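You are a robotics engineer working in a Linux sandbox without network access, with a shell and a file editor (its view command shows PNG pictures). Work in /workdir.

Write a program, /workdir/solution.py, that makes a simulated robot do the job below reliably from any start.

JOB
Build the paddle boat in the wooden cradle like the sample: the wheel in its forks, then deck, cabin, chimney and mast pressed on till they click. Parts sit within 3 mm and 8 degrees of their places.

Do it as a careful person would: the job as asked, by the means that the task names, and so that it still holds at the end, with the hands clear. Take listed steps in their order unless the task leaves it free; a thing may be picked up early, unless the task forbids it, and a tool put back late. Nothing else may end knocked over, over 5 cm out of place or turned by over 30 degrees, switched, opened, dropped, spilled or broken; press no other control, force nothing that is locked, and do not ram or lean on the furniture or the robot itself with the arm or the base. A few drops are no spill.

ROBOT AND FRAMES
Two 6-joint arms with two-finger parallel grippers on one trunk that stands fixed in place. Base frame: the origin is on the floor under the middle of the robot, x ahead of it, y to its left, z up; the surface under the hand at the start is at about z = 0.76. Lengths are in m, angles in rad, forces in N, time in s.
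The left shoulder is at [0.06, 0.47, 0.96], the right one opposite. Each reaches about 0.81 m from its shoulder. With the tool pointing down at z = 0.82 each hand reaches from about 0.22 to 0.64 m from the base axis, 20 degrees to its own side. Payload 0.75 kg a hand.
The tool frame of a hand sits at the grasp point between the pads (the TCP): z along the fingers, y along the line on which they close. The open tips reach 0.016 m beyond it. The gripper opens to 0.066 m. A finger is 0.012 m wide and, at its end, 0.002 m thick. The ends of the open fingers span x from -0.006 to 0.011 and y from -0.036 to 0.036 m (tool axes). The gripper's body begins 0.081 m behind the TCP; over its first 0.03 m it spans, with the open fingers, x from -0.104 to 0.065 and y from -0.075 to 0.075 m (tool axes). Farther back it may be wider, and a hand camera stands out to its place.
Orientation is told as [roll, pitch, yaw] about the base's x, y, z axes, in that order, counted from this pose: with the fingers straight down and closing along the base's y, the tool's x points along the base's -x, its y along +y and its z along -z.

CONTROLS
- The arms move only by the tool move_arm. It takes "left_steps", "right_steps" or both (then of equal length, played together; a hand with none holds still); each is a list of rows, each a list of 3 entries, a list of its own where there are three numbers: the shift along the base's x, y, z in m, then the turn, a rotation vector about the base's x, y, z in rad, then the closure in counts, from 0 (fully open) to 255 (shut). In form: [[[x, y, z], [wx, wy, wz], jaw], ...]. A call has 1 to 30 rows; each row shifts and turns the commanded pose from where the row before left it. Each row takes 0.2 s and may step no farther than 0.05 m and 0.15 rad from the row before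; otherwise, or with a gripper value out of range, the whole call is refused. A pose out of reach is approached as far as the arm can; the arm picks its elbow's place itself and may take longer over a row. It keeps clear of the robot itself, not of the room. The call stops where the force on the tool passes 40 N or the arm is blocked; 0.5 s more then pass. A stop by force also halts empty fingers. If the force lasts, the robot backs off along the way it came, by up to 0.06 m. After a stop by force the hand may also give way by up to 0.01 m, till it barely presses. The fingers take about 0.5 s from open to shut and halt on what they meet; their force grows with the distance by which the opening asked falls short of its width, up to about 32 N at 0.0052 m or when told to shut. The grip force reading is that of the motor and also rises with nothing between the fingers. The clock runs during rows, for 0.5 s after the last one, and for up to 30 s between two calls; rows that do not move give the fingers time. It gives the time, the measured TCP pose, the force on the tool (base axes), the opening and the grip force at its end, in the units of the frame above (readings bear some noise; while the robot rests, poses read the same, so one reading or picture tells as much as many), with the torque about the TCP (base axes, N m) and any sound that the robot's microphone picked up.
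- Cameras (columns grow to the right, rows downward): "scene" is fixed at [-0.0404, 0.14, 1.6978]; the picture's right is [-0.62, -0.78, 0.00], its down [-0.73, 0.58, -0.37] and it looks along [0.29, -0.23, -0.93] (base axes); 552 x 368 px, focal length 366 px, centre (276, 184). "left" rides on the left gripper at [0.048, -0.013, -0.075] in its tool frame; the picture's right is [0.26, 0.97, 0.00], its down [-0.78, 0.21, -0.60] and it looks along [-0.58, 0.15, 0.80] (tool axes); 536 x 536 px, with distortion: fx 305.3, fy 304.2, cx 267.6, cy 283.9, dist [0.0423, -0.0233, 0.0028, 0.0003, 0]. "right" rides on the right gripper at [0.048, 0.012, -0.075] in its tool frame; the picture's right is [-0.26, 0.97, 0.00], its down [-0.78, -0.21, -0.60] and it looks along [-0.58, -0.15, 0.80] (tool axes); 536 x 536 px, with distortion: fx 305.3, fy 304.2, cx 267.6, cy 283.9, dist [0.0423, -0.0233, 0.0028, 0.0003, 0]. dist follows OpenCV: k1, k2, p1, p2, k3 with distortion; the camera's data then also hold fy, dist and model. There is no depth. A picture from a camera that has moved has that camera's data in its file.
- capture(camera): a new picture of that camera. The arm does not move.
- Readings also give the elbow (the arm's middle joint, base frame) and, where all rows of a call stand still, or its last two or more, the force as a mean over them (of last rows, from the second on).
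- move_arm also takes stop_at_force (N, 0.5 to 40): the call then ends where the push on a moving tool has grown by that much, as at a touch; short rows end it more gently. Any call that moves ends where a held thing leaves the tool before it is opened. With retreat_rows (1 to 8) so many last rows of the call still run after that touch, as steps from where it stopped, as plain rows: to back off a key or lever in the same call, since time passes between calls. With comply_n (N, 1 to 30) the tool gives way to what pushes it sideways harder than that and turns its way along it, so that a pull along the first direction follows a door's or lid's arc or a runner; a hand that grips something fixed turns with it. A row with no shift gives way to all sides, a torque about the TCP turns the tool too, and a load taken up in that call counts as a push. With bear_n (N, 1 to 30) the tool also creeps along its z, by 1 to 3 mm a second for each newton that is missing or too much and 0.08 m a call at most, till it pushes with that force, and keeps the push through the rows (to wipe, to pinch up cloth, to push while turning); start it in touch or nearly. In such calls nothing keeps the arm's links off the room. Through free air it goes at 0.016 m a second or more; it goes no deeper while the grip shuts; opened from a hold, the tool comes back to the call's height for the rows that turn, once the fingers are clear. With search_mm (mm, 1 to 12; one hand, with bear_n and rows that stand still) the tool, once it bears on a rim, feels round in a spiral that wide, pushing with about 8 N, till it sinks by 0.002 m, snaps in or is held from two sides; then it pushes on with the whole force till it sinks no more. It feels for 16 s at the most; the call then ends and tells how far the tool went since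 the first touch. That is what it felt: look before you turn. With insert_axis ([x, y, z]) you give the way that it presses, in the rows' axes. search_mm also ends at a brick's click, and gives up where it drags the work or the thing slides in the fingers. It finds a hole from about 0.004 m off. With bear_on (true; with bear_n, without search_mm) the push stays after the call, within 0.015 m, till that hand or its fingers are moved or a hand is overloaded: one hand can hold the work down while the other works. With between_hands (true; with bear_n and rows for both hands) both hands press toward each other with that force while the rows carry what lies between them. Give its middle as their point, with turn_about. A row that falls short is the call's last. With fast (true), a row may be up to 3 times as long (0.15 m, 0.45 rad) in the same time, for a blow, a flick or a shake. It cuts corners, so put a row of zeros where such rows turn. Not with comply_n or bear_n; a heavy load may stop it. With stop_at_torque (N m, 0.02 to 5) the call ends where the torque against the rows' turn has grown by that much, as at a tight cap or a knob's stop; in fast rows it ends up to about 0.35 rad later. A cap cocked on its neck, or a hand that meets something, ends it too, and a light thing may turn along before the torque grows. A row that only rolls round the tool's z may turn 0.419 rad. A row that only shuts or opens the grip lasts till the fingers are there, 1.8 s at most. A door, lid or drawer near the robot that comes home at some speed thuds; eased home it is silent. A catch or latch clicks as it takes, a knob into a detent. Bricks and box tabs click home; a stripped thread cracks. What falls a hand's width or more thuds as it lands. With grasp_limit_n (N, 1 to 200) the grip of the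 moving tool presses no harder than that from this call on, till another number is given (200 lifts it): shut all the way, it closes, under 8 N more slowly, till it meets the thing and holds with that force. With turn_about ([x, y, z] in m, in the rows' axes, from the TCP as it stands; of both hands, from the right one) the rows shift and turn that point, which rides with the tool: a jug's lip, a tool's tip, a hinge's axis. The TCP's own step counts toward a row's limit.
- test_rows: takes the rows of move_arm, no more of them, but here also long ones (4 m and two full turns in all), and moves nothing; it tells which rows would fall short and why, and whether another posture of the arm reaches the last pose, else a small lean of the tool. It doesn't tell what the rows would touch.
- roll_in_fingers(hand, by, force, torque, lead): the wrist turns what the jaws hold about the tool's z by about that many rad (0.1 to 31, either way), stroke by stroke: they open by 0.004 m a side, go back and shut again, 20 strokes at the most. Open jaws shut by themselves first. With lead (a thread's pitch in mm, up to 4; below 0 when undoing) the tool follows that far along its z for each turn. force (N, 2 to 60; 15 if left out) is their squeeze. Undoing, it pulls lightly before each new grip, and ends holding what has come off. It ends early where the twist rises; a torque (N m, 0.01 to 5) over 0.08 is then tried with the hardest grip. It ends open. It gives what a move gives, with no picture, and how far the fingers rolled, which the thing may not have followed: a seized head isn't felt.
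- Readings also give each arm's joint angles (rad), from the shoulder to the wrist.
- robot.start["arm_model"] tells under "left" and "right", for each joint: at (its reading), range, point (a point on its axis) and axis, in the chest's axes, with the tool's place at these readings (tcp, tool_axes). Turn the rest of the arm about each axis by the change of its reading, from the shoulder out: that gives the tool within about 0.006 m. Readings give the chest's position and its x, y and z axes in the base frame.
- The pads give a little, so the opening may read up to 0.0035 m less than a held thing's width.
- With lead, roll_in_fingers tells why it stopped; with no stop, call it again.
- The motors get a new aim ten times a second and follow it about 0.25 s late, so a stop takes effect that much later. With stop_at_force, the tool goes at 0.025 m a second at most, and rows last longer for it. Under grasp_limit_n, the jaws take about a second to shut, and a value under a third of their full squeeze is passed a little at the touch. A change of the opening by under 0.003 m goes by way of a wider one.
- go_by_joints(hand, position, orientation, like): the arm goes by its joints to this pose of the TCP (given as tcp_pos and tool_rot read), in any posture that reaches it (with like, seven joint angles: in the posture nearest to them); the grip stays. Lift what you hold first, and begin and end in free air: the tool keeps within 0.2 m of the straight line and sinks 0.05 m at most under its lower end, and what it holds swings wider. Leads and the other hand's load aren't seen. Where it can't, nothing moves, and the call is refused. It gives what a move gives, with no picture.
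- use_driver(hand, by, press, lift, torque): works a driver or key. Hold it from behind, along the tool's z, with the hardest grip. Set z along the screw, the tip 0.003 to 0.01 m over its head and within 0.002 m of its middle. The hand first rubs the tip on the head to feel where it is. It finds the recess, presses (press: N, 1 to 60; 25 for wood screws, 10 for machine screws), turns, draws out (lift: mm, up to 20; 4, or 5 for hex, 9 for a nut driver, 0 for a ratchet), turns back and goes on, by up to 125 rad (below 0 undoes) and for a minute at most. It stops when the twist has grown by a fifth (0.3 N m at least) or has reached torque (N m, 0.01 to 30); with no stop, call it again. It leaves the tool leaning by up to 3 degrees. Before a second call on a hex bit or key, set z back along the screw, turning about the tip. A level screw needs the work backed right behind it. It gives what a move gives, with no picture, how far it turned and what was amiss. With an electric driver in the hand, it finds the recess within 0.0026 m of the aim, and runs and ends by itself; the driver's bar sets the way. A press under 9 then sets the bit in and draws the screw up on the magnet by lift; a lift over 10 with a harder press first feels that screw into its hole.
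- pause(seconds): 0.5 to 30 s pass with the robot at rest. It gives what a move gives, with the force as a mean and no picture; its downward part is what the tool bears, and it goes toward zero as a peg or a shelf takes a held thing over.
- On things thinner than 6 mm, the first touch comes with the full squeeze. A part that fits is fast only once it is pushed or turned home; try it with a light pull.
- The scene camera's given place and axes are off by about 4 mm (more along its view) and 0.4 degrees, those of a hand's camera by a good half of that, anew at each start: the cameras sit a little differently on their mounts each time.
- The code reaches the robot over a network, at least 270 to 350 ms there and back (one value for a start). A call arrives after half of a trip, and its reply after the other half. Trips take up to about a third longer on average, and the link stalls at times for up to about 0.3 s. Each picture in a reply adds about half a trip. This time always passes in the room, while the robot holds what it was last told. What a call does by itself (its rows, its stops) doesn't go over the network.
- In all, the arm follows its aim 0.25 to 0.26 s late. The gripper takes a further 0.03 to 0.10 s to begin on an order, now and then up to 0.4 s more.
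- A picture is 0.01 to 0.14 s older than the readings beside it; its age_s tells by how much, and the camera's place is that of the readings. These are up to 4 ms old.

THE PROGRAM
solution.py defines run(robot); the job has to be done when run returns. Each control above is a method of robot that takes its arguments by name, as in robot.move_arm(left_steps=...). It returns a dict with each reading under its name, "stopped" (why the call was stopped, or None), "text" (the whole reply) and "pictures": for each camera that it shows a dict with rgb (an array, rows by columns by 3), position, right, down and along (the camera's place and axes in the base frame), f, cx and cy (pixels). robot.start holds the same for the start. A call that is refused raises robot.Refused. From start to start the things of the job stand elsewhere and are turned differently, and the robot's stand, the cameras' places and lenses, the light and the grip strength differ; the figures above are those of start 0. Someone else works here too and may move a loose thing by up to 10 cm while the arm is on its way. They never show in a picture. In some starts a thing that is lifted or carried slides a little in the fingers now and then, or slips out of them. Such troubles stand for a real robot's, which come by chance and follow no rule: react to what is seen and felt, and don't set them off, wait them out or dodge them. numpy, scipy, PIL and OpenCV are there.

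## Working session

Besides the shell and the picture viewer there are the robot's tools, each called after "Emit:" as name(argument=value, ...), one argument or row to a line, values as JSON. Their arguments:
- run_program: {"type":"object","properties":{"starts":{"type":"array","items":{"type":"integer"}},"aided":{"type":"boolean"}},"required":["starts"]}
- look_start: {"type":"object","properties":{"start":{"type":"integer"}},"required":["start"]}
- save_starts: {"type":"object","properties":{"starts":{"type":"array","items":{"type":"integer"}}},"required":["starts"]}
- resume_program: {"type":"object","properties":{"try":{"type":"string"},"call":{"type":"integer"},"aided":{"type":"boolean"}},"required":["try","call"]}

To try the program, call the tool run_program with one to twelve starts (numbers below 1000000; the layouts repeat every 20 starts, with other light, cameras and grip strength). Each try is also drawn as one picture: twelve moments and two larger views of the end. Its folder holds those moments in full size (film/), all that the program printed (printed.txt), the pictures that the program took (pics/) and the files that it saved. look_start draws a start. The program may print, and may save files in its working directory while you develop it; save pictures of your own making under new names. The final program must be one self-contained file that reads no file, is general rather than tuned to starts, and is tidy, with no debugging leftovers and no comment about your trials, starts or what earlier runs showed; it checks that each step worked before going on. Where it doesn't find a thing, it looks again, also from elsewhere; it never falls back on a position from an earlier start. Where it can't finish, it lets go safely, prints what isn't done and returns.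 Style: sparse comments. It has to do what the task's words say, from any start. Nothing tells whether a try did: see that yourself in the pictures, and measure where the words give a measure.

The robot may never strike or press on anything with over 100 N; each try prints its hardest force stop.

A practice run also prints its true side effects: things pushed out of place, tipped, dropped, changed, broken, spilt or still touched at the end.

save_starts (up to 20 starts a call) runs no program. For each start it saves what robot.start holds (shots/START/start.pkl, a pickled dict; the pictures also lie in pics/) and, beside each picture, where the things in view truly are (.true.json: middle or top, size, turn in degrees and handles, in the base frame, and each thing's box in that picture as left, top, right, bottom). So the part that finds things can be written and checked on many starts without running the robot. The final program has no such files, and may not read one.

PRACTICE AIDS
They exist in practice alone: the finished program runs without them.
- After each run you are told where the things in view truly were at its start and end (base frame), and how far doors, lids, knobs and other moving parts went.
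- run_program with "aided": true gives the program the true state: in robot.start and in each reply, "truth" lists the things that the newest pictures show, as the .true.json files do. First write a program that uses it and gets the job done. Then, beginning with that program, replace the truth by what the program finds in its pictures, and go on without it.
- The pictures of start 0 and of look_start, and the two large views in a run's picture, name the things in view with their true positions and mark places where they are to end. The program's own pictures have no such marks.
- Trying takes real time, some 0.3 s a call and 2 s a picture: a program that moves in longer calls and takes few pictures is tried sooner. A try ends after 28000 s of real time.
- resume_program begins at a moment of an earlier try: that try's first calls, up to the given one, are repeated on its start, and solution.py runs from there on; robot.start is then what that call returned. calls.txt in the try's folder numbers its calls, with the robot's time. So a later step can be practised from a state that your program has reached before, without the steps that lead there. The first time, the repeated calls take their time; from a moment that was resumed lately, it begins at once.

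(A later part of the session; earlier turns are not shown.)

View /workdir/runs/075_start9006/film.png

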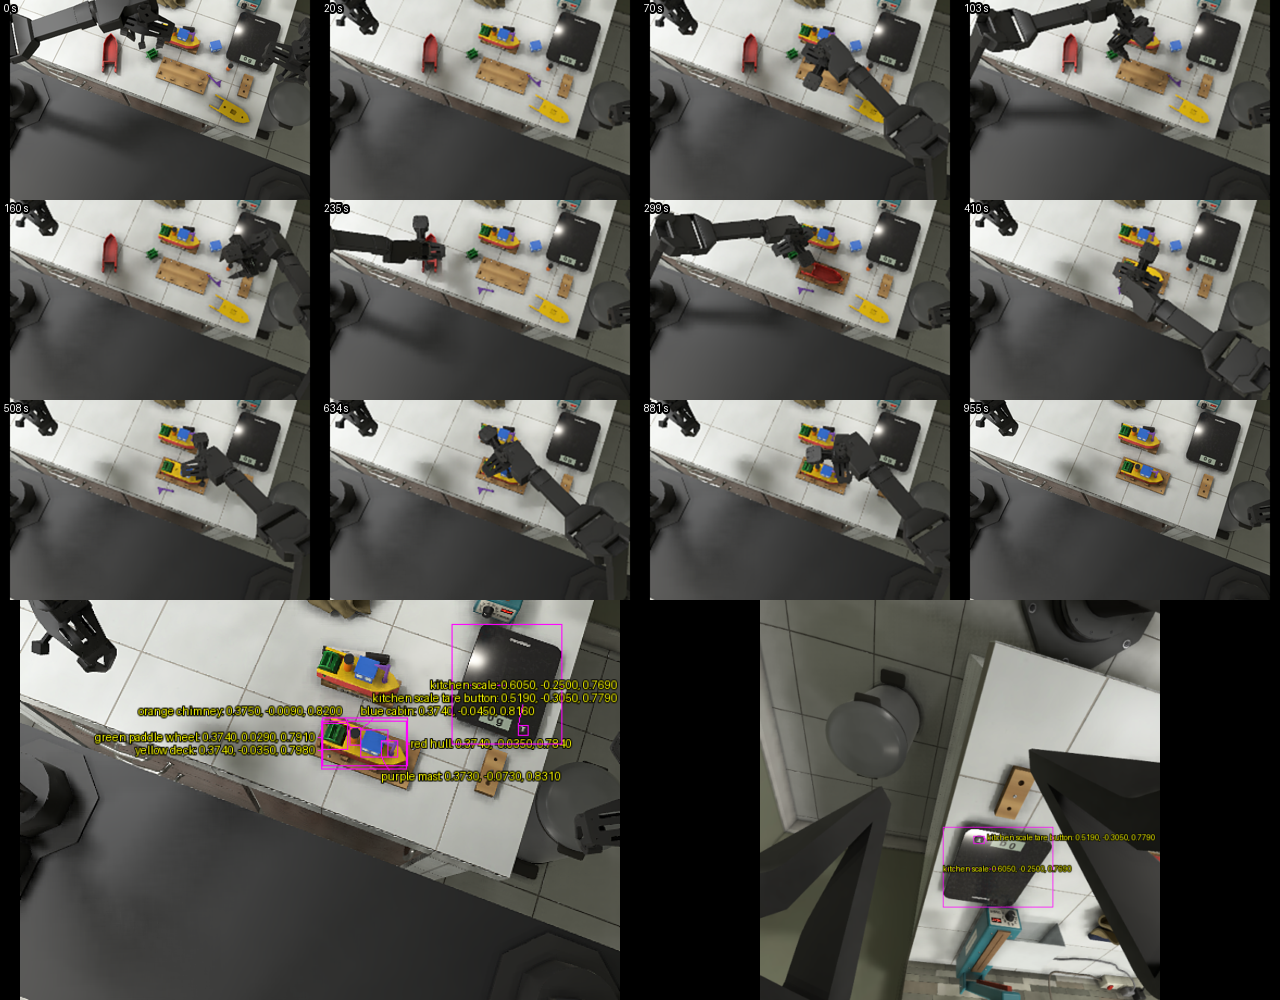

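```bash
cd /workdir; cmp solution.py keep/final075.py && echo same; cd runs/075_start9006; awk '{printf "%s:%s%s ", $1,$2,($4=="capture"?"C":"")} END{print ""}' calls.txt | cut -d' ' -f170- | fold -w 220; ls pics/*.png | sed 's/pics\///;s/.png//' | tail -n 62 | tr '\n' ' '; cat pics/459_right.json | head -c 900
```

```text
same
170:427.7 171:429.1 172:430.6 173:432.8 174:436.6 175:436.9C 176:442.1 177:442.5C 178:451.6 179:451.9C 180:453.8 181:454.1C 182:455.9 183:457.9 184:459.9 185:461.9 186:464.0 187:465.6 188:465.9C 189:469.4 190:469.7C 191:
472.4 192:474.4 193:476.5 194:478.5 195:478.8C 196:481.7 197:483.1 198:484.5 199:486.4 200:488.6 201:488.9C 202:492.8 203:493.2C 204:499.4 205:499.7C 206:502.2 207:504.0 208:505.5 209:506.9 210:508.4 211:509.8 212:511.2 
213:513.2 214:518.8 215:519.1C 216:521.6 217:523.4 218:524.8 219:526.2 220:527.7 221:529.1 222:530.5 223:532.8 224:534.9 225:535.2C 226:538.6 227:538.9C 228:544.7 229:545.1C 230:547.0 231:547.3C 232:549.1 233:551.1 234:5
53.1 235:555.2 236:556.8 237:557.1C 238:561.4 239:568.6 240:568.9C 241:569.8C 242:573.3 243:575.4 244:577.4 245:579.4 246:579.7C 247:580.5C 248:584.0 249:585.5 250:592.7 251:594.6 252:596.8 253:597.1C 254:601.9 255:602.2
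C 256:607.2 257:607.6C 258:610.2 259:612.3 260:614.1 261:615.5 262:617.0 263:618.4 264:619.9 265:621.3 266:623.3 267:626.0 268:626.4C 269:629.0 270:630.8 271:632.2 272:633.7 273:635.1 274:636.5 275:638.7 276:643.1 277:64
3.4C 278:646.0 279:647.8 280:649.2 281:650.7 282:652.1 283:653.5 284:655.0 285:657.2 286:662.3 287:666.7 288:667.0C 289:671.6 290:671.9C 291:682.2 292:682.6C 293:684.6 294:684.9C 295:686.7 296:688.7 297:690.8 298:692.8 2
99:694.8 300:696.6 301:698.3 302:698.6C 303:706.8 304:708.6 305:708.9C 306:714.1 307:714.4C 308:717.0 309:717.4C 310:720.0 311:722.1 312:723.9 313:726.1 314:731.9 315:732.2C 316:739.0 317:746.6 318:746.9C 319:747.9C 320:
752.6 321:753.0C 322:753.8C 323:757.5 324:759.6 325:761.6 326:761.9C 327:762.8C 328:766.9 329:768.9 330:771.0 331:773.0 332:775.0 333:777.1 334:779.1 335:781.1 336:783.2 337:783.5C 338:784.5C 339:788.1 340:790.2 341:792.
2 342:794.2 343:796.3 344:798.3 345:800.3 346:802.4 347:804.4 348:806.5 349:806.8C 350:807.8C 351:813.5 352:815.5 353:817.5 354:819.6 355:821.6 356:823.7 357:825.7 358:828.0 359:835.4 360:836.6 361:838.4 362:840.7 363:84
1.0C 364:846.1 365:846.5C 366:855.7 367:856.0C 368:858.8 369:860.8 370:862.9 371:864.7 372:866.1 373:867.6 374:869.0 375:870.6 376:872.0 377:874.3 378:881.4 379:882.8 380:883.1C 381:885.8 382:887.7 383:889.1 384:890.5 38
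5:892.0 386:894.0 387:897.3 388:897.6C 389:900.3 390:902.1 391:903.6 392:905.0 393:906.4 394:907.9 395:910.1 396:914.5 397:919.2 398:919.5C 399:922.1 400:923.9 401:925.4 402:926.8 403:928.2 404:929.6 405:931.1 406:933.3 
407:938.0 408:942.0 409:942.3C 410:945.9 411:946.2C 412:954.7 
169_right 171_right 179_right 181_right 184_right 186_right 190_right 193_right 196_right 198_right 209_right 211_right 213_right 215_right 223_right 225_right 230_right 237_right 239_right 241_right 252_right 262_right 265_right 267_right 269_right 275_right 279_left 280_right 285_left 286_right 292_right 295_right 297_right 308_right 318_right 329_left 332_left 334_left 336_left 344_left 348_left 350_right 352_right 358_right 362_left 363_right 365_left 366_right 370_left 371_right 381_left 382_right 394_left 395_right 409_right 411_right 413_right 427_right 435_right 445_left 457_right 459_right {"position": [0.4183, -0.1493, 0.9602], "right": [-0.9595, -0.2647, 0.096], "down": [-0.0326, 0.4431, 0.8959], "along": [-0.2797, 0.8565, -0.4338], "f": 305.3, "cx": 267.6, "cy": 283.9, "fy": 304.2, "dist": [0.0423, -0.0233, 0.0028, 0.0003, 0], "model": "radial", "age_s": 0.026}
```

```bash
cd /workdir; cmp solution.py keep/final075.py 2>/dev/null || cmp solution.py dev/keep/final075.py; wc solution.py; ls
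```

```text
  2705  16879 131790 solution.py
dev
keep
old
pics
runs
shots
solution.py
src
start0
```

Emit:
run_program(
  starts=[9010,9011,9012,9013,9014,9015,9016,9017,9018,9019],
)

```text
start 9010: the program ran to its end; ended at 732 s after 290 calls; force stops 0; side effects: none; picture: runs/076_start9010/film.png
truly, at the start (base frame, m): red hull middle [0.347, 0.352, 0.774], turned -133.0 degrees; green paddle wheel middle [0.375, 0.205, 0.779], turned -100.0 degrees; yellow deck middle [0.355, -0.089, 0.766], turned 0.0 degrees; blue cabin middle [0.277, -0.023, 0.778], turned 84.0 degrees; orange chimney middle [0.312, 0.053, 0.782], turned 77.0 degrees; purple mast middle [0.44, 0.128, 0.765], turned -45.0 degrees; glued sample boat middle [0.502, 0.126, 0.817], turned -90.0 degrees; marker pen middle [0.555, 0.15, 0.769], turned -78.0 degrees; kitchen scale tare button middle [0.519, -0.205, 0.779], slid to -0.0 (shut 0.0, open 0.002); kitchen scale middle [0.605, -0.15, 0.769], turned -90.0 degrees; olive towel middle [0.695, 0.249, 0.781]; sealer timer middle [0.727, -0.067, 0.79], turned to -51.4 degrees (shut -120.0, open 120.0); power bank middle [0.784, 0.279, 0.768], turned -90.0 degrees
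truly, at the end (base frame, m): red hull middle [0.374, 0.063, 0.784], turned -90.0 degrees; green paddle wheel middle [0.375, 0.127, 0.791], turned -90.0 degrees; yellow deck middle [0.374, 0.063, 0.798], turned -90.0 degrees; blue cabin middle [0.375, 0.053, 0.816], turned 90.0 degrees; orange chimney middle [0.374, 0.089, 0.82], turned 13.0 degrees; purple mast middle [0.375, 0.025, 0.831], turned 90.0 degrees; kitchen scale tare button middle [0.519, -0.205, 0.779], slid to -0.0 (shut 0.0, open 0.002); glued sample boat middle [0.502, 0.126, 0.817], turned -90.0 degrees; marker pen middle [0.555, 0.15, 0.769], turned -78.0 degrees
truly, parts that move: kitchen scale tare button slides from 0 (shut) to 2 (open) mm: -0 at the start, -0 to -0 on the way, -0 at the end; sealer timer turns from -120 (shut) to 120 (open) degrees: -51.4 at the start, -51.4 to -51.4 on the way, -51.4 at the end; tool cupboard door turns from 0 (shut) to 108 (open) degrees: 0 at the start, 0 to 0 on the way, 0 at the end; top stock drawer slides from 0 (shut) to 475 (open) mm: 0 at the start, 0 to 0 on the way, 0 at the end; second stock drawer slides from 0 (shut) to 475 (open) mm: 0 at the start, 0 to 0 on the way, 0 at the end; sealer arm turns from -20 (shut) to 0 (open) degrees: -20 at the start, -20 to -20 on the way, -20 at the end
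the deck is not where it was
The boat is built.

start 9011: the program ran to its end; ended at 930 s after 383 calls; force stops 0; side effects: none; picture: runs/076_start9011/film.png
truly, at the start (base frame, m): red hull middle [0.497, 0.341, 0.774], turned -173.0 degrees; green paddle wheel middle [0.407, 0.257, 0.779], turned -95.0 degrees; yellow deck middle [0.302, -0.108, 0.766], turned -92.0 degrees; blue cabin middle [0.535, 0.038, 0.778], turned -61.0 degrees; orange chimney middle [0.306, 0.057, 0.782], turned -28.0 degrees; purple mast middle [0.316, 0.142, 0.768], turned -69.0 degrees; kitchen scale tare button middle [0.519, -0.155, 0.779], slid to -0.0 (shut 0.0, open 0.002); glued sample boat middle [0.502, 0.176, 0.817], turned -90.0 degrees; marker pen middle [0.555, 0.2, 0.769], turned -78.0 degrees; kitchen scale middle [0.605, -0.1, 0.769], turned -90.0 degrees; olive towel middle [0.695, 0.299, 0.781]; sealer timer middle [0.727, -0.017, 0.79], turned to -51.4 degrees (shut -120.0, open 120.0)
truly, at the end (base frame, m): red hull middle [0.375, 0.114, 0.784], turned -89.0 degrees; green paddle wheel middle [0.374, 0.178, 0.791], turned -89.0 degrees; yellow deck middle [0.375, 0.114, 0.798], turned -90.0 degrees; blue cabin middle [0.375, 0.104, 0.816], turned -90.0 degrees; orange chimney middle [0.375, 0.14, 0.82], turned -76.0 degrees; purple mast middle [0.375, 0.076, 0.831], turned 90.0 degrees; glued sample boat middle [0.502, 0.176, 0.817], turned -90.0 degrees; marker pen middle [0.555, 0.2, 0.769], turned -78.0 degrees; kitchen scale tare button middle [0.519, -0.155, 0.779], slid to -0.0 (shut 0.0, open 0.002)
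truly, parts that move: kitchen scale tare button slides from 0 (shut) to 2 (open) mm: -0 at the start, -0 to -0 on the way, -0 at the end; sealer timer turns from -120 (shut) to 120 (open) degrees: -51.4 at the start, -51.4 to -51.4 on the way, -51.4 at the end; tool cupboard door turns from 0 (shut) to 108 (open) degrees: 0 at the start, 0 to 0 on the way, 0 at the end; sealer arm turns from -20 (shut) to 0 (open) degrees: -20 at the start, -20 to -20 on the way, -20 at the end
The boat is built.

start 9012: the program ran to its end; ended at 667 s after 289 calls; force stops 0; side effects: none; picture: runs/076_start9012/film.png
truly, at the start (base frame, m): red hull middle [0.366, 0.369, 0.774], turned 59.0 degrees; green paddle wheel middle [0.418, 0.155, 0.779], turned -100.0 degrees; yellow deck middle [0.323, -0.216, 0.766], turned -95.0 degrees; blue cabin middle [0.419, -0.281, 0.778], turned -9.0 degrees; orange chimney middle [0.401, -0.119, 0.782], turned 38.0 degrees; purple mast middle [0.283, -0.044, 0.764], turned -166.0 degrees; glued sample boat middle [0.502, 0.076, 0.817], turned -90.0 degrees; kitchen scale tare button middle [0.519, -0.255, 0.779], slid to -0.0 (shut 0.0, open 0.002); marker pen middle [0.555, 0.1, 0.769], turned -78.0 degrees; kitchen scale middle [0.605, -0.2, 0.769], turned -90.0 degrees
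truly, at the end (base frame, m): red hull middle [0.375, 0.013, 0.784], turned -90.0 degrees; green paddle wheel middle [0.376, 0.077, 0.791], turned -90.0 degrees; yellow deck middle [0.375, 0.013, 0.798], turned -90.0 degrees; blue cabin middle [0.375, 0.003, 0.816], turned 90.0 degrees; orange chimney middle [0.375, 0.039, 0.82], turned 41.0 degrees; purple mast middle [0.375, -0.025, 0.831], turned 91.0 degrees; kitchen scale tare button middle [0.519, -0.255, 0.779], slid to -0.0 (shut 0.0, open 0.002); kitchen scale middle [0.605, -0.2, 0.769], turned -90.0 degrees; glued sample boat middle [0.502, 0.076, 0.817], turned -90.0 degrees
truly, parts that move: kitchen scale tare button slides from 0 (shut) to 2 (open) mm: -0 at the start, -0 to -0 on the way, -0 at the end; sealer timer turns from -120 (shut) to 120 (open) degrees: -51.4 at the start, -51.4 to -51.4 on the way, -51.4 at the end; sealer arm turns from -20 (shut) to 0 (open) degrees: -20 at the start, -20 to -20 on the way, -20 at the end
The boat is built.

start 9013: the program ran to its end; ended at 725 s after 297 calls; force stops 0; side effects: none; picture: runs/076_start9013/film.png
truly, at the start (base frame, m): red hull middle [0.338, 0.244, 0.774], turned -85.0 degrees; green paddle wheel middle [0.43, 0.16, 0.779], turned -90.0 degrees; yellow deck middle [0.305, -0.195, 0.766], turned -83.0 degrees; blue cabin middle [0.475, -0.062, 0.778], turned 124.0 degrees; orange chimney middle [0.287, -0.022, 0.782], turned -126.0 degrees; purple mast middle [0.413, -0.182, 0.764], turned -33.0 degrees; glued sample boat middle [0.502, 0.076, 0.817], turned -90.0 degrees; kitchen scale tare button middle [0.519, -0.255, 0.779], slid to -0.0 (shut 0.0, open 0.002); marker pen middle [0.555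, 0.1, 0.769], turned -78.0 degrees; kitchen scale middle [0.605, -0.2, 0.769], turned -90.0 degrees; olive towel middle [0.695, 0.199, 0.781]; sealer timer middle [0.727, -0.117, 0.79], turned to -51.4 degrees (shut -120.0, open 120.0)
truly, at the end (base frame, m): red hull middle [0.374, 0.015, 0.784], turned -90.0 degrees; green paddle wheel middle [0.376, 0.079, 0.791], turned -90.0 degrees; yellow deck middle [0.374, 0.015, 0.798], turned -90.0 degrees; blue cabin middle [0.374, 0.005, 0.816], turned 89.0 degrees; orange chimney middle [0.374, 0.041, 0.82], turned -149.0 degrees; purple mast middle [0.374, -0.023, 0.831], turned 90.0 degrees; kitchen scale tare button middle [0.519, -0.255, 0.779], slid to -0.0 (shut 0.0, open 0.002); glued sample boat middle [0.502, 0.076, 0.817], turned -90.0 degrees; kitchen scale middle [0.605, -0.2, 0.769], turned -90.0 degrees
truly, parts that move: kitchen scale tare button slides from 0 (shut) to 2 (open) mm: -0 at the start, -0 to -0 on the way, -0 at the end; sealer timer turns from -120 (shut) to 120 (open) degrees: -51.4 at the start, -51.4 to -51.4 on the way, -51.4 at the end; top stock drawer slides from 0 (shut) to 475 (open) mm: 0 at the start, 0 to 0 on the way, 0 at the end; tool cupboard door turns from 0 (shut) to 108 (open) degrees: 0 at the start, 0 to 0 on the way, 0 at the end; sealer arm turns from -20 (shut) to 0 (open) degrees: -20 at the start, -20 to -20 on the way, -20 at the end
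The boat is built.

start 9014: the program ran to its end; ended at 1536 s after 635 calls; force stops 0; side effects: none; picture: runs/076_start9014/film.png
truly, at the start (base frame, m): red hull middle [0.401, 0.403, 0.774], turned -90.0 degrees; green paddle wheel middle [0.48, 0.31, 0.779], turned -90.0 degrees; yellow deck middle [0.36, -0.044, 0.766], turned -101.0 degrees; blue cabin middle [0.356, 0.154, 0.778], turned 154.0 degrees; orange chimney middle [0.505, 0.099, 0.782], turned 58.0 degrees; purple mast middle [0.373, 0.059, 0.772], turned 99.0 degrees; kitchen scale tare button middle [0.569, -0.105, 0.779], slid to -0.0 (shut 0.0, open 0.002); glued sample boat middle [0.552, 0.226, 0.817], turned -90.0 degrees; marker pen middle [0.605, 0.25, 0.769], turned -78.0 degrees; kitchen scale middle [0.655, -0.05, 0.769], turned -90.0 degrees; olive towel middle [0.745, 0.35, 0.781]
truly, at the end (base frame, m): red hull middle [0.425, 0.164, 0.784], turned -90.0 degrees; green paddle wheel middle [0.424, 0.228, 0.791], turned -90.0 degrees; yellow deck middle [0.425, 0.164, 0.798], turned -90.0 degrees; blue cabin middle [0.425, 0.154, 0.816], turned 89.0 degrees; orange chimney middle [0.425, 0.19, 0.82], turned 6.0 degrees; purple mast middle [0.425, 0.126, 0.831], turned 90.0 degrees; glued sample boat middle [0.552, 0.226, 0.817], turned -90.0 degrees; marker pen middle [0.605, 0.25, 0.769], turned -78.0 degrees
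truly, parts that move: kitchen scale tare button slides from 0 (shut) to 2 (open) mm: -0 at the start, -0 to -0 on the way, -0 at the end; sealer timer turns from -120 (shut) to 120 (open) degrees: -51.4 at the start, -51.4 to -51.4 on the way, -51.4 at the end; tool cupboard door turns from 0 (shut) to 108 (open) degrees: 0 at the start, 0 to 0 on the way, 0 at the end; top stock drawer slides from 0 (shut) to 475 (open) mm: 0 at the start, 0 to 0 on the way, 0 at the end; sealer arm turns from -20 (shut) to 0 (open) degrees: -20 at the start, -20 to -20 on the way, -20 at the end
the deck does not sit in its place
the boat does not sit in the cradle
the hull does not go in
the hull does not go in
the hull does not go in
The boat is built.

start 9015: the program ran to its end; ended at 691 s after 268 calls; force stops 0; side effects: none; picture: runs/076_start9015/film.png
truly, at the start (base frame, m): red hull middle [0.296, 0.309, 0.774], turned -42.0 degrees; green paddle wheel middle [0.361, 0.159, 0.779], turned -89.0 degrees; yellow deck middle [0.265, -0.215, 0.766], turned -84.0 degrees; blue cabin middle [0.346, -0.129, 0.778], turned 84.0 degrees; orange chimney middle [0.39, 0.045, 0.782], turned 16.0 degrees; purple mast middle [0.275, -0.031, 0.768], turned -27.0 degrees; glued sample boat middle [0.452, 0.076, 0.817], turned -90.0 degrees; kitchen scale tare button middle [0.469, -0.255, 0.779], slid to -0.0 (shut 0.0, open 0.002); kitchen scale middle [0.555, -0.2, 0.769], turned -90.0 degrees; marker pen middle [0.505, 0.1, 0.769], turned -78.0 degrees; sealer timer middle [0.677, -0.116, 0.79], turned to -51.4 degrees (shut -120.0, open 120.0)
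truly, at the end (base frame, m): red hull middle [0.325, 0.014, 0.784], turned -90.0 degrees; green paddle wheel middle [0.325, 0.078, 0.791], turned -90.0 degrees; yellow deck middle [0.325, 0.014, 0.798], turned -90.0 degrees; blue cabin middle [0.325, 0.004, 0.816], turned 89.0 degrees; orange chimney middle [0.325, 0.04, 0.82], turned -49.0 degrees; purple mast middle [0.324, -0.024, 0.831], turned 91.0 degrees; kitchen scale tare button middle [0.469, -0.255, 0.779], slid to -0.0 (shut 0.0, open 0.002); kitchen scale middle [0.555, -0.2, 0.769], turned -90.0 degrees; glued sample boat middle [0.452, 0.076, 0.817], turned -90.0 degrees; marker pen middle [0.505, 0.1, 0.769], turned -78.0 degrees
truly, parts that move: kitchen scale tare button slides from 0 (shut) to 2 (open) mm: -0 at the start, -0 to -0 on the way, -0 at the end; sealer timer turns from -120 (shut) to 120 (open) degrees: -51.4 at the start, -51.4 to -51.4 on the way, -51.4 at the end; sealer arm turns from -20 (shut) to 0 (open) degrees: -20 at the start, -20 to -20 on the way, -20 at the end
The boat is built.

start 9016: the program ran to its end; ended at 756 s after 304 calls; force stops 0; side effects: none; picture: runs/076_start9016/film.png
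truly, at the start (base frame, m): red hull middle [0.387, 0.371, 0.774], turned 32.0 degrees; green paddle wheel middle [0.418, 0.249, 0.779], turned -86.0 degrees; yellow deck middle [0.302, -0.086, 0.766], turned -95.0 degrees; blue cabin middle [0.425, -0.044, 0.778], turned -145.0 degrees; orange chimney middle [0.447, 0.139, 0.782], turned -109.0 degrees; purple mast middle [0.441, -0.187, 0.764], turned 174.0 degrees; kitchen scale tare button middle [0.519, -0.155, 0.779], slid to -0.0 (shut 0.0, open 0.002); glued sample boat middle [0.502, 0.176, 0.817], turned -90.0 degrees; kitchen scale middle [0.605, -0.1, 0.769], turned -90.0 degrees; marker pen middle [0.555, 0.2, 0.769], turned -78.0 degrees; olive towel middle [0.695, 0.299, 0.781]; sealer timer middle [0.727, -0.017, 0.79], turned to -51.4 degrees (shut -120.0, open 120.0)
truly, at the end (base frame, m): red hull middle [0.376, 0.114, 0.784], turned -90.0 degrees; green paddle wheel middle [0.376, 0.177, 0.791], turned -90.0 degrees; yellow deck middle [0.376, 0.114, 0.798], turned -91.0 degrees; blue cabin middle [0.375, 0.103, 0.816], turned -90.0 degrees; orange chimney middle [0.376, 0.139, 0.82], turned -41.0 degrees; purple mast middle [0.375, 0.075, 0.831], turned 90.0 degrees; glued sample boat middle [0.502, 0.176, 0.817], turned -90.0 degrees; kitchen scale tare button middle [0.519, -0.155, 0.779], slid to -0.0 (shut 0.0, open 0.002); marker pen middle [0.555, 0.2, 0.769], turned -78.0 degrees
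truly, parts that move: kitchen scale tare button slides from 0 (shut) to 2 (open) mm: -0 at the start, -0 to -0 on the way, -0 at the end; sealer timer turns from -120 (shut) to 120 (open) degrees: -51.4 at the start, -51.4 to -51.4 on the way, -51.4 at the end; top stock drawer slides from 0 (shut) to 475 (open) mm: 0 at the start, 0 to 0 on the way, 0 at the end; second stock drawer slides from 0 (shut) to 475 (open) mm: 0 at the start, 0 to 0 on the way, 0 at the end; tool cupboard door turns from 0 (shut) to 108 (open) degrees: 0 at the start, 0 to 0 on the way, 0 at the end; sealer arm turns from -20 (shut) to 0 (open) degrees: -20 at the start, -20 to -20 on the way, -20 at the end
the arm was stopped: stopped in row 2 (left hand): the held thing left the tool; the commanded pose is now the measured one
The boat is built.

start 9017: the program ran to its end; ended at 905 s after 369 calls; force stops 0; side effects: none; picture: runs/076_start9017/film.png
truly, at the start (base frame, m): red hull middle [0.445, 0.337, 0.774], turned -69.0 degrees; green paddle wheel middle [0.454, 0.194, 0.779], turned -92.0 degrees; yellow deck middle [0.375, -0.151, 0.766], turned 97.0 degrees; blue cabin middle [0.498, -0.127, 0.778], turned -54.0 degrees; orange chimney middle [0.431, 0.107, 0.792], turned 50.0 degrees; purple mast middle [0.381, -0.033, 0.772], turned 80.0 degrees; glued sample boat middle [0.552, 0.126, 0.817], turned -90.0 degrees; kitchen scale tare button middle [0.569, -0.205, 0.779], slid to -0.0 (shut 0.0, open 0.002); marker pen middle [0.605, 0.15, 0.769], turned -78.0 degrees; kitchen scale middle [0.655, -0.15, 0.769], turned -90.0 degrees
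truly, at the end (base frame, m): red hull middle [0.424, 0.065, 0.784], turned -90.0 degrees; green paddle wheel middle [0.425, 0.128, 0.791], turned -90.0 degrees; yellow deck middle [0.424, 0.065, 0.798], turned -90.0 degrees; blue cabin middle [0.424, 0.055, 0.816], turned -89.0 degrees; orange chimney middle [0.424, 0.091, 0.82], turned 145.0 degrees; purple mast middle [0.424, 0.027, 0.831], turned 91.0 degrees; kitchen scale tare button middle [0.569, -0.205, 0.779], slid to -0.0 (shut 0.0, open 0.002); glued sample boat middle [0.552, 0.126, 0.817], turned -90.0 degrees
truly, parts that move: kitchen scale tare button slides from 0 (shut) to 2 (open) mm: -0 at the start, -0 to -0 on the way, -0 at the end; sealer timer turns from -120 (shut) to 120 (open) degrees: -51.4 at the start, -51.4 to -51.4 on the way, -51.4 at the end; sealer arm turns from -20 (shut) to 0 (open) degrees: -20 at the start, -20 to -20 on the way, -20 at the end
The boat is built.

start 9018: the program ran to its end; ended at 791 s after 320 calls; force stops 0; side effects: none; picture: runs/076_start9018/film.png
truly, at the start (base frame, m): red hull middle [0.383, 0.373, 0.774], turned 148.0 degrees; green paddle wheel middle [0.339, 0.203, 0.779], turned -97.0 degrees; yellow deck middle [0.274, -0.166, 0.766], turned -109.0 degrees; blue cabin middle [0.395, -0.108, 0.778], turned -170.0 degrees; orange chimney middle [0.447, -0.024, 0.782], turned -105.0 degrees; purple mast middle [0.337, 0.016, 0.774], turned 68.0 degrees; kitchen scale tare button middle [0.469, -0.205, 0.779], slid to -0.0 (shut 0.0, open 0.002); kitchen scale middle [0.555, -0.15, 0.769], turned -90.0 degrees; glued sample boat middle [0.452, 0.126, 0.817], turned -90.0 degrees; marker pen middle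 [0.505, 0.15, 0.769], turned -78.0 degrees; olive towel middle [0.645, 0.249, 0.781]; sealer timer middle [0.677, -0.067, 0.79], turned to -51.4 degrees (shut -120.0, open 120.0)
truly, at the end (base frame, m): red hull middle [0.325, 0.064, 0.784], turned -90.0 degrees; green paddle wheel middle [0.325, 0.127, 0.791], turned -90.0 degrees; yellow deck middle [0.325, 0.064, 0.798], turned -91.0 degrees; blue cabin middle [0.325, 0.053, 0.816], turned -91.0 degrees; orange chimney middle [0.326, 0.089, 0.82], turned -146.0 degrees; purple mast middle [0.325, 0.025, 0.831], turned 90.0 degrees; kitchen scale tare button middle [0.469, -0.205, 0.779], slid to -0.0 (shut 0.0, open 0.002); glued sample boat middle [0.452, 0.126, 0.817], turned -90.0 degrees; marker pen middle [0.505, 0.15, 0.769], turned -78.0 degrees; kitchen scale middle [0.555, -0.15, 0.769], turned -90.0 degrees; olive towel middle [0.645, 0.249, 0.781]
truly, parts that move: kitchen scale tare button slides from 0 (shut) to 2 (open) mm: -0 at the start, -0 to -0 on the way, -0 at the end; sealer timer turns from -120 (shut) to 120 (open) degrees: -51.4 at the start, -51.4 to -51.4 on the way, -51.4 at the end; sealer arm turns from -20 (shut) to 0 (open) degrees: -20 at the start, -20 to -20 on the way, -20 at the end
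The boat is built.

start 9019: the program ran to its end; ended at 729 s after 289 calls; force stops 0; side effects: none; picture: runs/076_start9019/film.png
truly, at the start (base frame, m): red hull middle [0.358, 0.337, 0.774], turned 94.0 degrees; green paddle wheel middle [0.443, 0.25, 0.779], turned -88.0 degrees; yellow deck middle [0.354, -0.098, 0.766], turned -101.0 degrees; blue cabin middle [0.501, -0.029, 0.778], turned 60.0 degrees; orange chimney middle [0.428, -0.069, 0.782], turned -148.0 degrees; purple mast middle [0.433, 0.097, 0.774], turned -67.0 degrees; glued sample boat middle [0.552, 0.176, 0.817], turned -90.0 degrees; marker pen middle [0.605, 0.2, 0.769], turned -78.0 degrees; olive towel middle [0.745, 0.3, 0.781]; kitchen scale tare button middle [0.569, -0.155, 0.779], slid to -0.0 (shut 0.0, open 0.002); kitchen scale middle [0.655, -0.1, 0.769], turned -90.0 degrees; power bank middle [0.834, 0.33, 0.768], turned -90.0 degrees
truly, at the end (base frame, m): red hull middle [0.425, 0.115, 0.784], turned -90.0 degrees; green paddle wheel middle [0.426, 0.178, 0.791], turned -89.0 degrees; yellow deck middle [0.425, 0.115, 0.798], turned -90.0 degrees; blue cabin middle [0.425, 0.104, 0.816], turned 90.0 degrees; orange chimney middle [0.425, 0.14, 0.82], turned 177.0 degrees; purple mast middle [0.425, 0.077, 0.831], turned 90.0 degrees; glued sample boat middle [0.552, 0.176, 0.817], turned -90.0 degrees; kitchen scale tare button middle [0.569, -0.155, 0.779], slid to -0.0 (shut 0.0, open 0.002); marker pen middle [0.605, 0.2, 0.769], turned -78.0 degrees
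truly, parts that move: kitchen scale tare button slides from 0 (shut) to 2 (open) mm: -0 at the start, -0 to -0 on the way, -0 at the end; sealer timer turns from -120 (shut) to 120 (open) degrees: -51.4 at the start, -51.4 to -51.4 on the way, -51.4 at the end; tool cupboard door turns from 0 (shut) to 108 (open) degrees: 0 at the start, 0 to 0 on the way, 0 at the end; top stock drawer slides from 0 (shut) to 475 (open) mm: 0 at the start, 0 to 0 on the way, 0 at the end; sealer arm turns from -20 (shut) to 0 (open) degrees: -20 at the start, -20 to -20 on the way, -20 at the end
The boat is built.
```

View /workdir/runs/076_start9014/film.png

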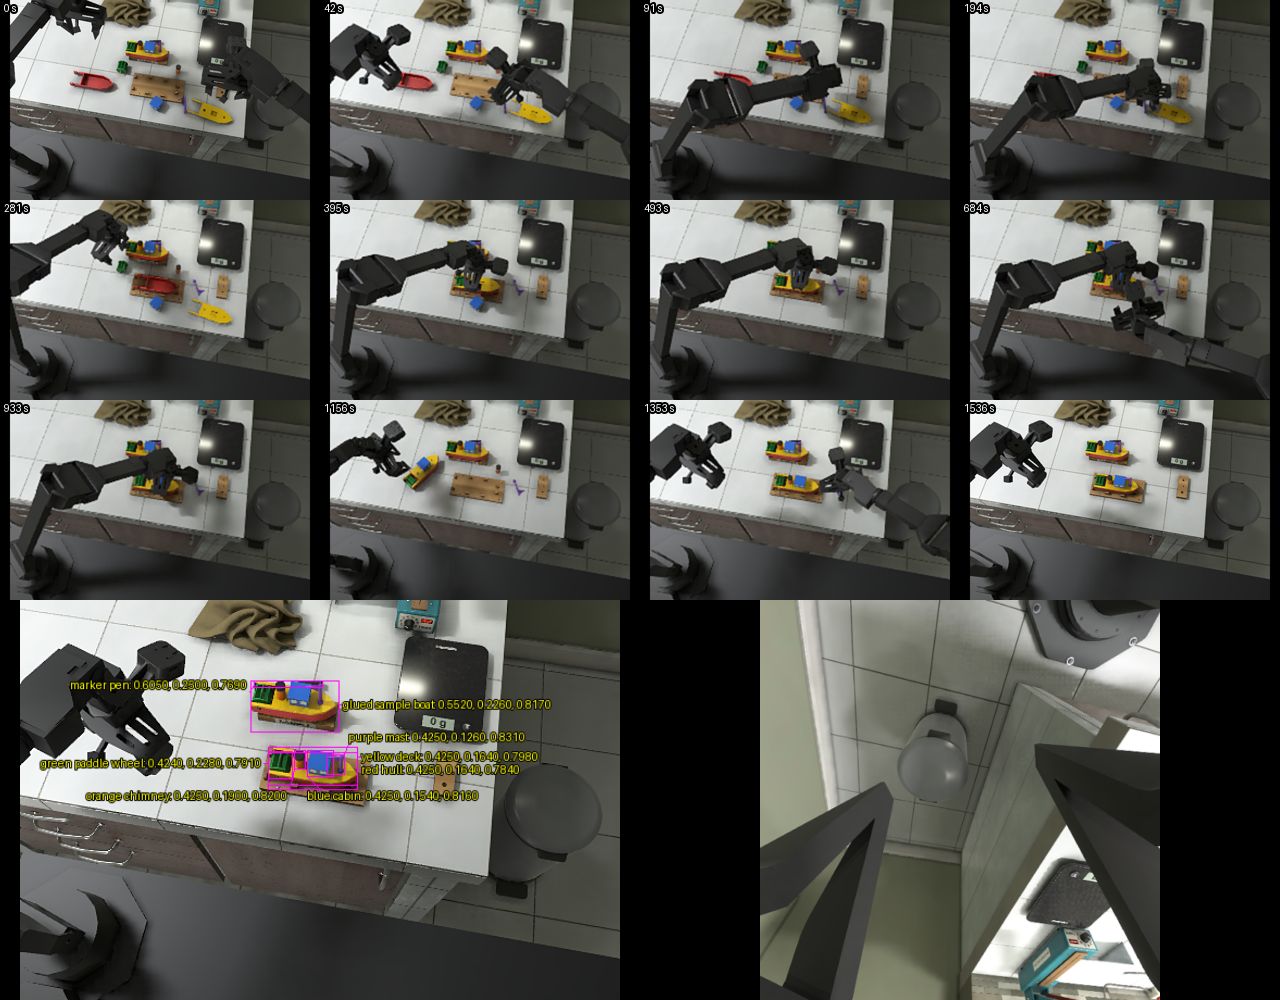

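```bash
cd /workdir/runs/076_start9014; ls; ls film; cat printed.txt; wc calls.txt; head -5 calls.txt | cut -c1-400; ls pics | wc -l
```

```text
calls.txt
film
film.png
pics
printed.txt
solution.py
00_0s.png
01_42s.png
02_91s.png
03_194s.png
04_281s.png
05_395s.png
06_493s.png
07_684s.png
08_933s.png
09_1156s.png
10_1353s.png
11_1536s.png
the deck does not sit in its place
the boat does not sit in the cradle
the hull does not go in
the hull does not go in
the hull does not go in
The boat is built.
  635  2540 13192 calls.txt
1 2.8 s move_arm
2 6.5 s move_arm
3 6.8 s capture
4 13.7 s move_arm
5 14.0 s capture
438
```

View /workdir/runs/076_start9016/film.png

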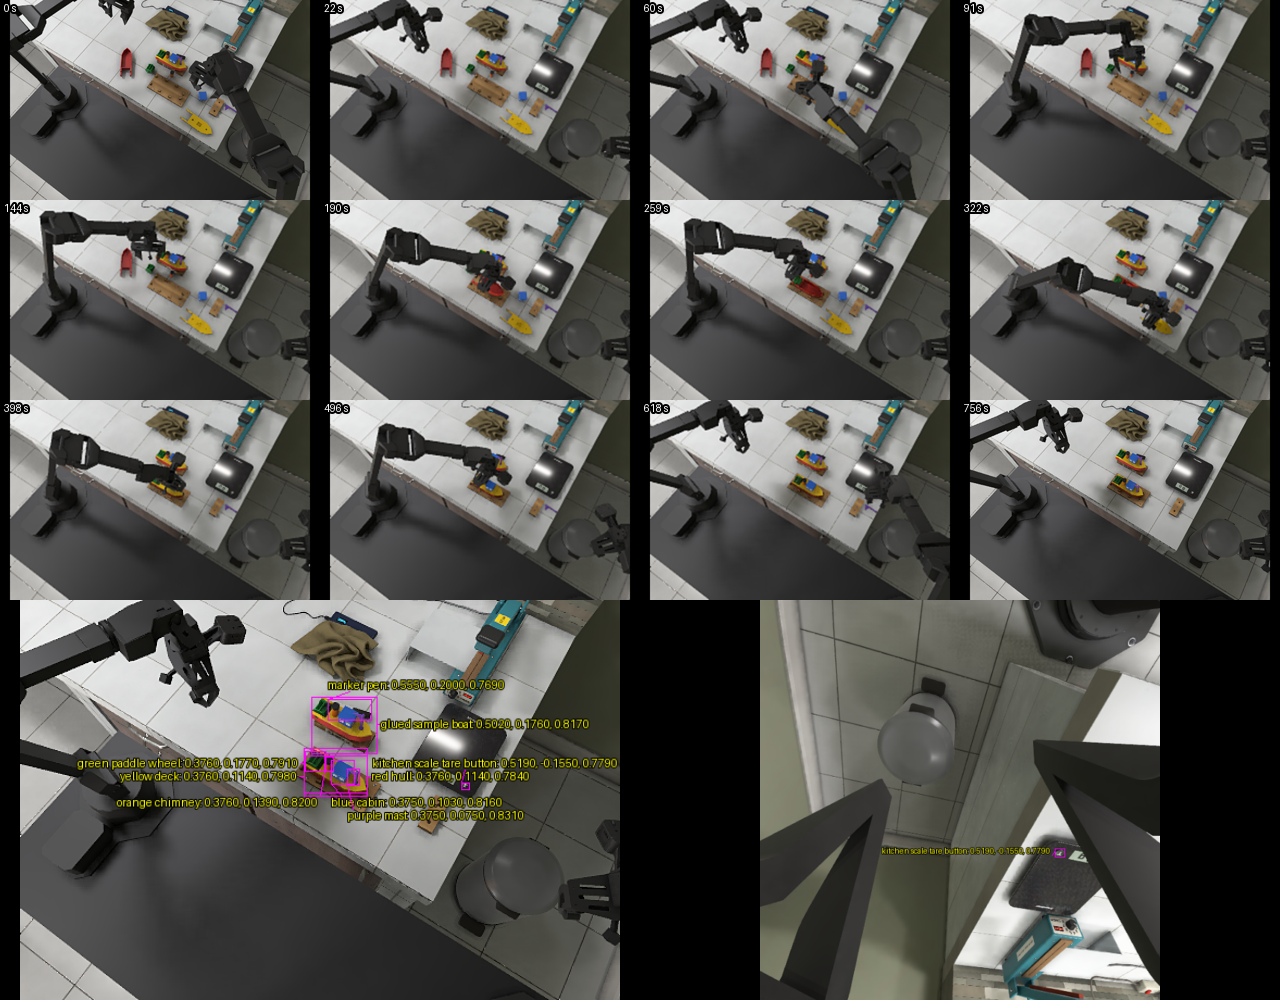

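```bash
cd /workdir/runs/076_start9014; ls pics | grep png | tr '\n' ' '; echo; cat pics/$(ls pics | grep json | sed -n 100p); echo; grep -n "does not sit\|does not go in" /workdir/solution.py
```

```text
000_left.png 000_right.png 000_scene.png 004_scene.png 007_left.png 009_left.png 013_right.png 016_right.png 019_right.png 022_right.png 025_right.png 027_right.png 030_right.png 035_left.png 038_left.png 042_left.png 045_left.png 048_left.png 051_left.png 053_left.png 056_left.png 058_left.png 061_left.png 063_left.png 072_left.png 075_left.png 083_left.png 085_left.png 087_left.png 089_left.png 100_left.png 102_left.png 104_left.png 108_left.png 112_left.png 114_left.png 117_left.png 119_left.png 121_left.png 123_left.png 131_left.png 133_left.png 138_left.png 142_left.png 144_left.png 148_right.png 150_right.png 154_left.png 156_left.png 166_left.png 168_left.png 170_left.png 174_left.png 179_left.png 182_left.png 184_left.png 186_left.png 189_left.png 191_left.png 193_left.png 195_left.png 209_left.png 211_left.png 214_left.png 216_left.png 222_left.png 224_left.png 233_left.png 237_left.png 239_left.png 241_left.png 244_left.png 246_left.png 248_left.png 250_left.png 252_left.png 255_left.png 261_left.png 263_left.png 265_left.png 267_left.png 272_left.png 275_left.png 279_right.png 280_left.png 282_right.png 283_left.png 288_right.png 289_left.png 294_left.png 297_right.png 298_left.png 301_right.png 302_left.png 306_right.png 307_left.png 311_left.png 315_right.png 316_left.png 319_right.png 320_left.png 324_right.png 325_left.png 337_left.png 339_left.png 342_right.png 344_right.png 346_scene.png 348_left.png 350_left.png 352_left.png 354_left.png 361_left.png 363_left.png 366_left.png 368_left.png 372_left.png 375_left.png 378_right.png 379_left.png 382_right.png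 383_left.png 388_right.png 389_left.png 393_left.png 396_right.png 397_left.png 401_right.png 402_left.png 406_right.png 407_left.png 412_left.png 415_right.png 416_left.png 420_right.png 421_left.png 425_right.png 426_left.png 438_left.png 440_left.png 442_left.png 444_left.png 454_left.png 457_left.png 459_left.png 461_left.png 465_left.png 468_left.png 471_right.png 472_left.png 475_right.png 476_left.png 480_right.png 481_left.png 486_left.png 489_right.png 490_left.png 492_right.png 493_left.png 496_right.png 497_left.png 501_right.png 502_left.png 506_left.png 510_right.png 511_left.png 514_right.png 515_left.png 519_right.png 520_left.png 531_left.png 534_left.png 536_left.png 538_left.png 545_left.png 547_left.png 549_left.png 551_left.png 555_left.png 557_left.png 559_left.png 561_left.png 563_left.png 571_left.png 573_left.png 575_left.png 577_left.png 585_left.png 588_right.png 589_left.png 591_right.png 592_left.png 598_left.png 600_left.png 602_left.png 604_left.png 607_right.png 609_right.png 616_right.png 618_right.png 625_right.png 627_right.png 629_right.png 631_right.png 638_right.png 641_right.png 643_left.png 646_left.png 652_left.png 656_right.png 657_left.png 660_right.png 661_left.png 671_right.png 672_left.png 681_left.png 683_left.png 685_left.png 687_left.png 
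{"position": [0.2391, 0.0683, 0.9242], "right": [-0.2997, 0.9367, 0.1811], "down": [0.2279, -0.114, 0.9669], "along": [0.9264, 0.331, -0.1792], "f": 305.3, "cx": 267.6, "cy": 283.9, "fy": 304.2, "dist": [0.0423, -0.0233, 0.0028, 0.0003, 0], "model": "radial", "age_s": 0.047}
2445:        raise Trouble(f"the {part.name} does not go in")
2457:            raise Trouble("the boat does not sit in the cradle")
2472:            raise Trouble(f"the {part.name} does not sit in its place")
2697:            print("All parts are on, but the boat does not sit in the cradle as the sample shows.")
```

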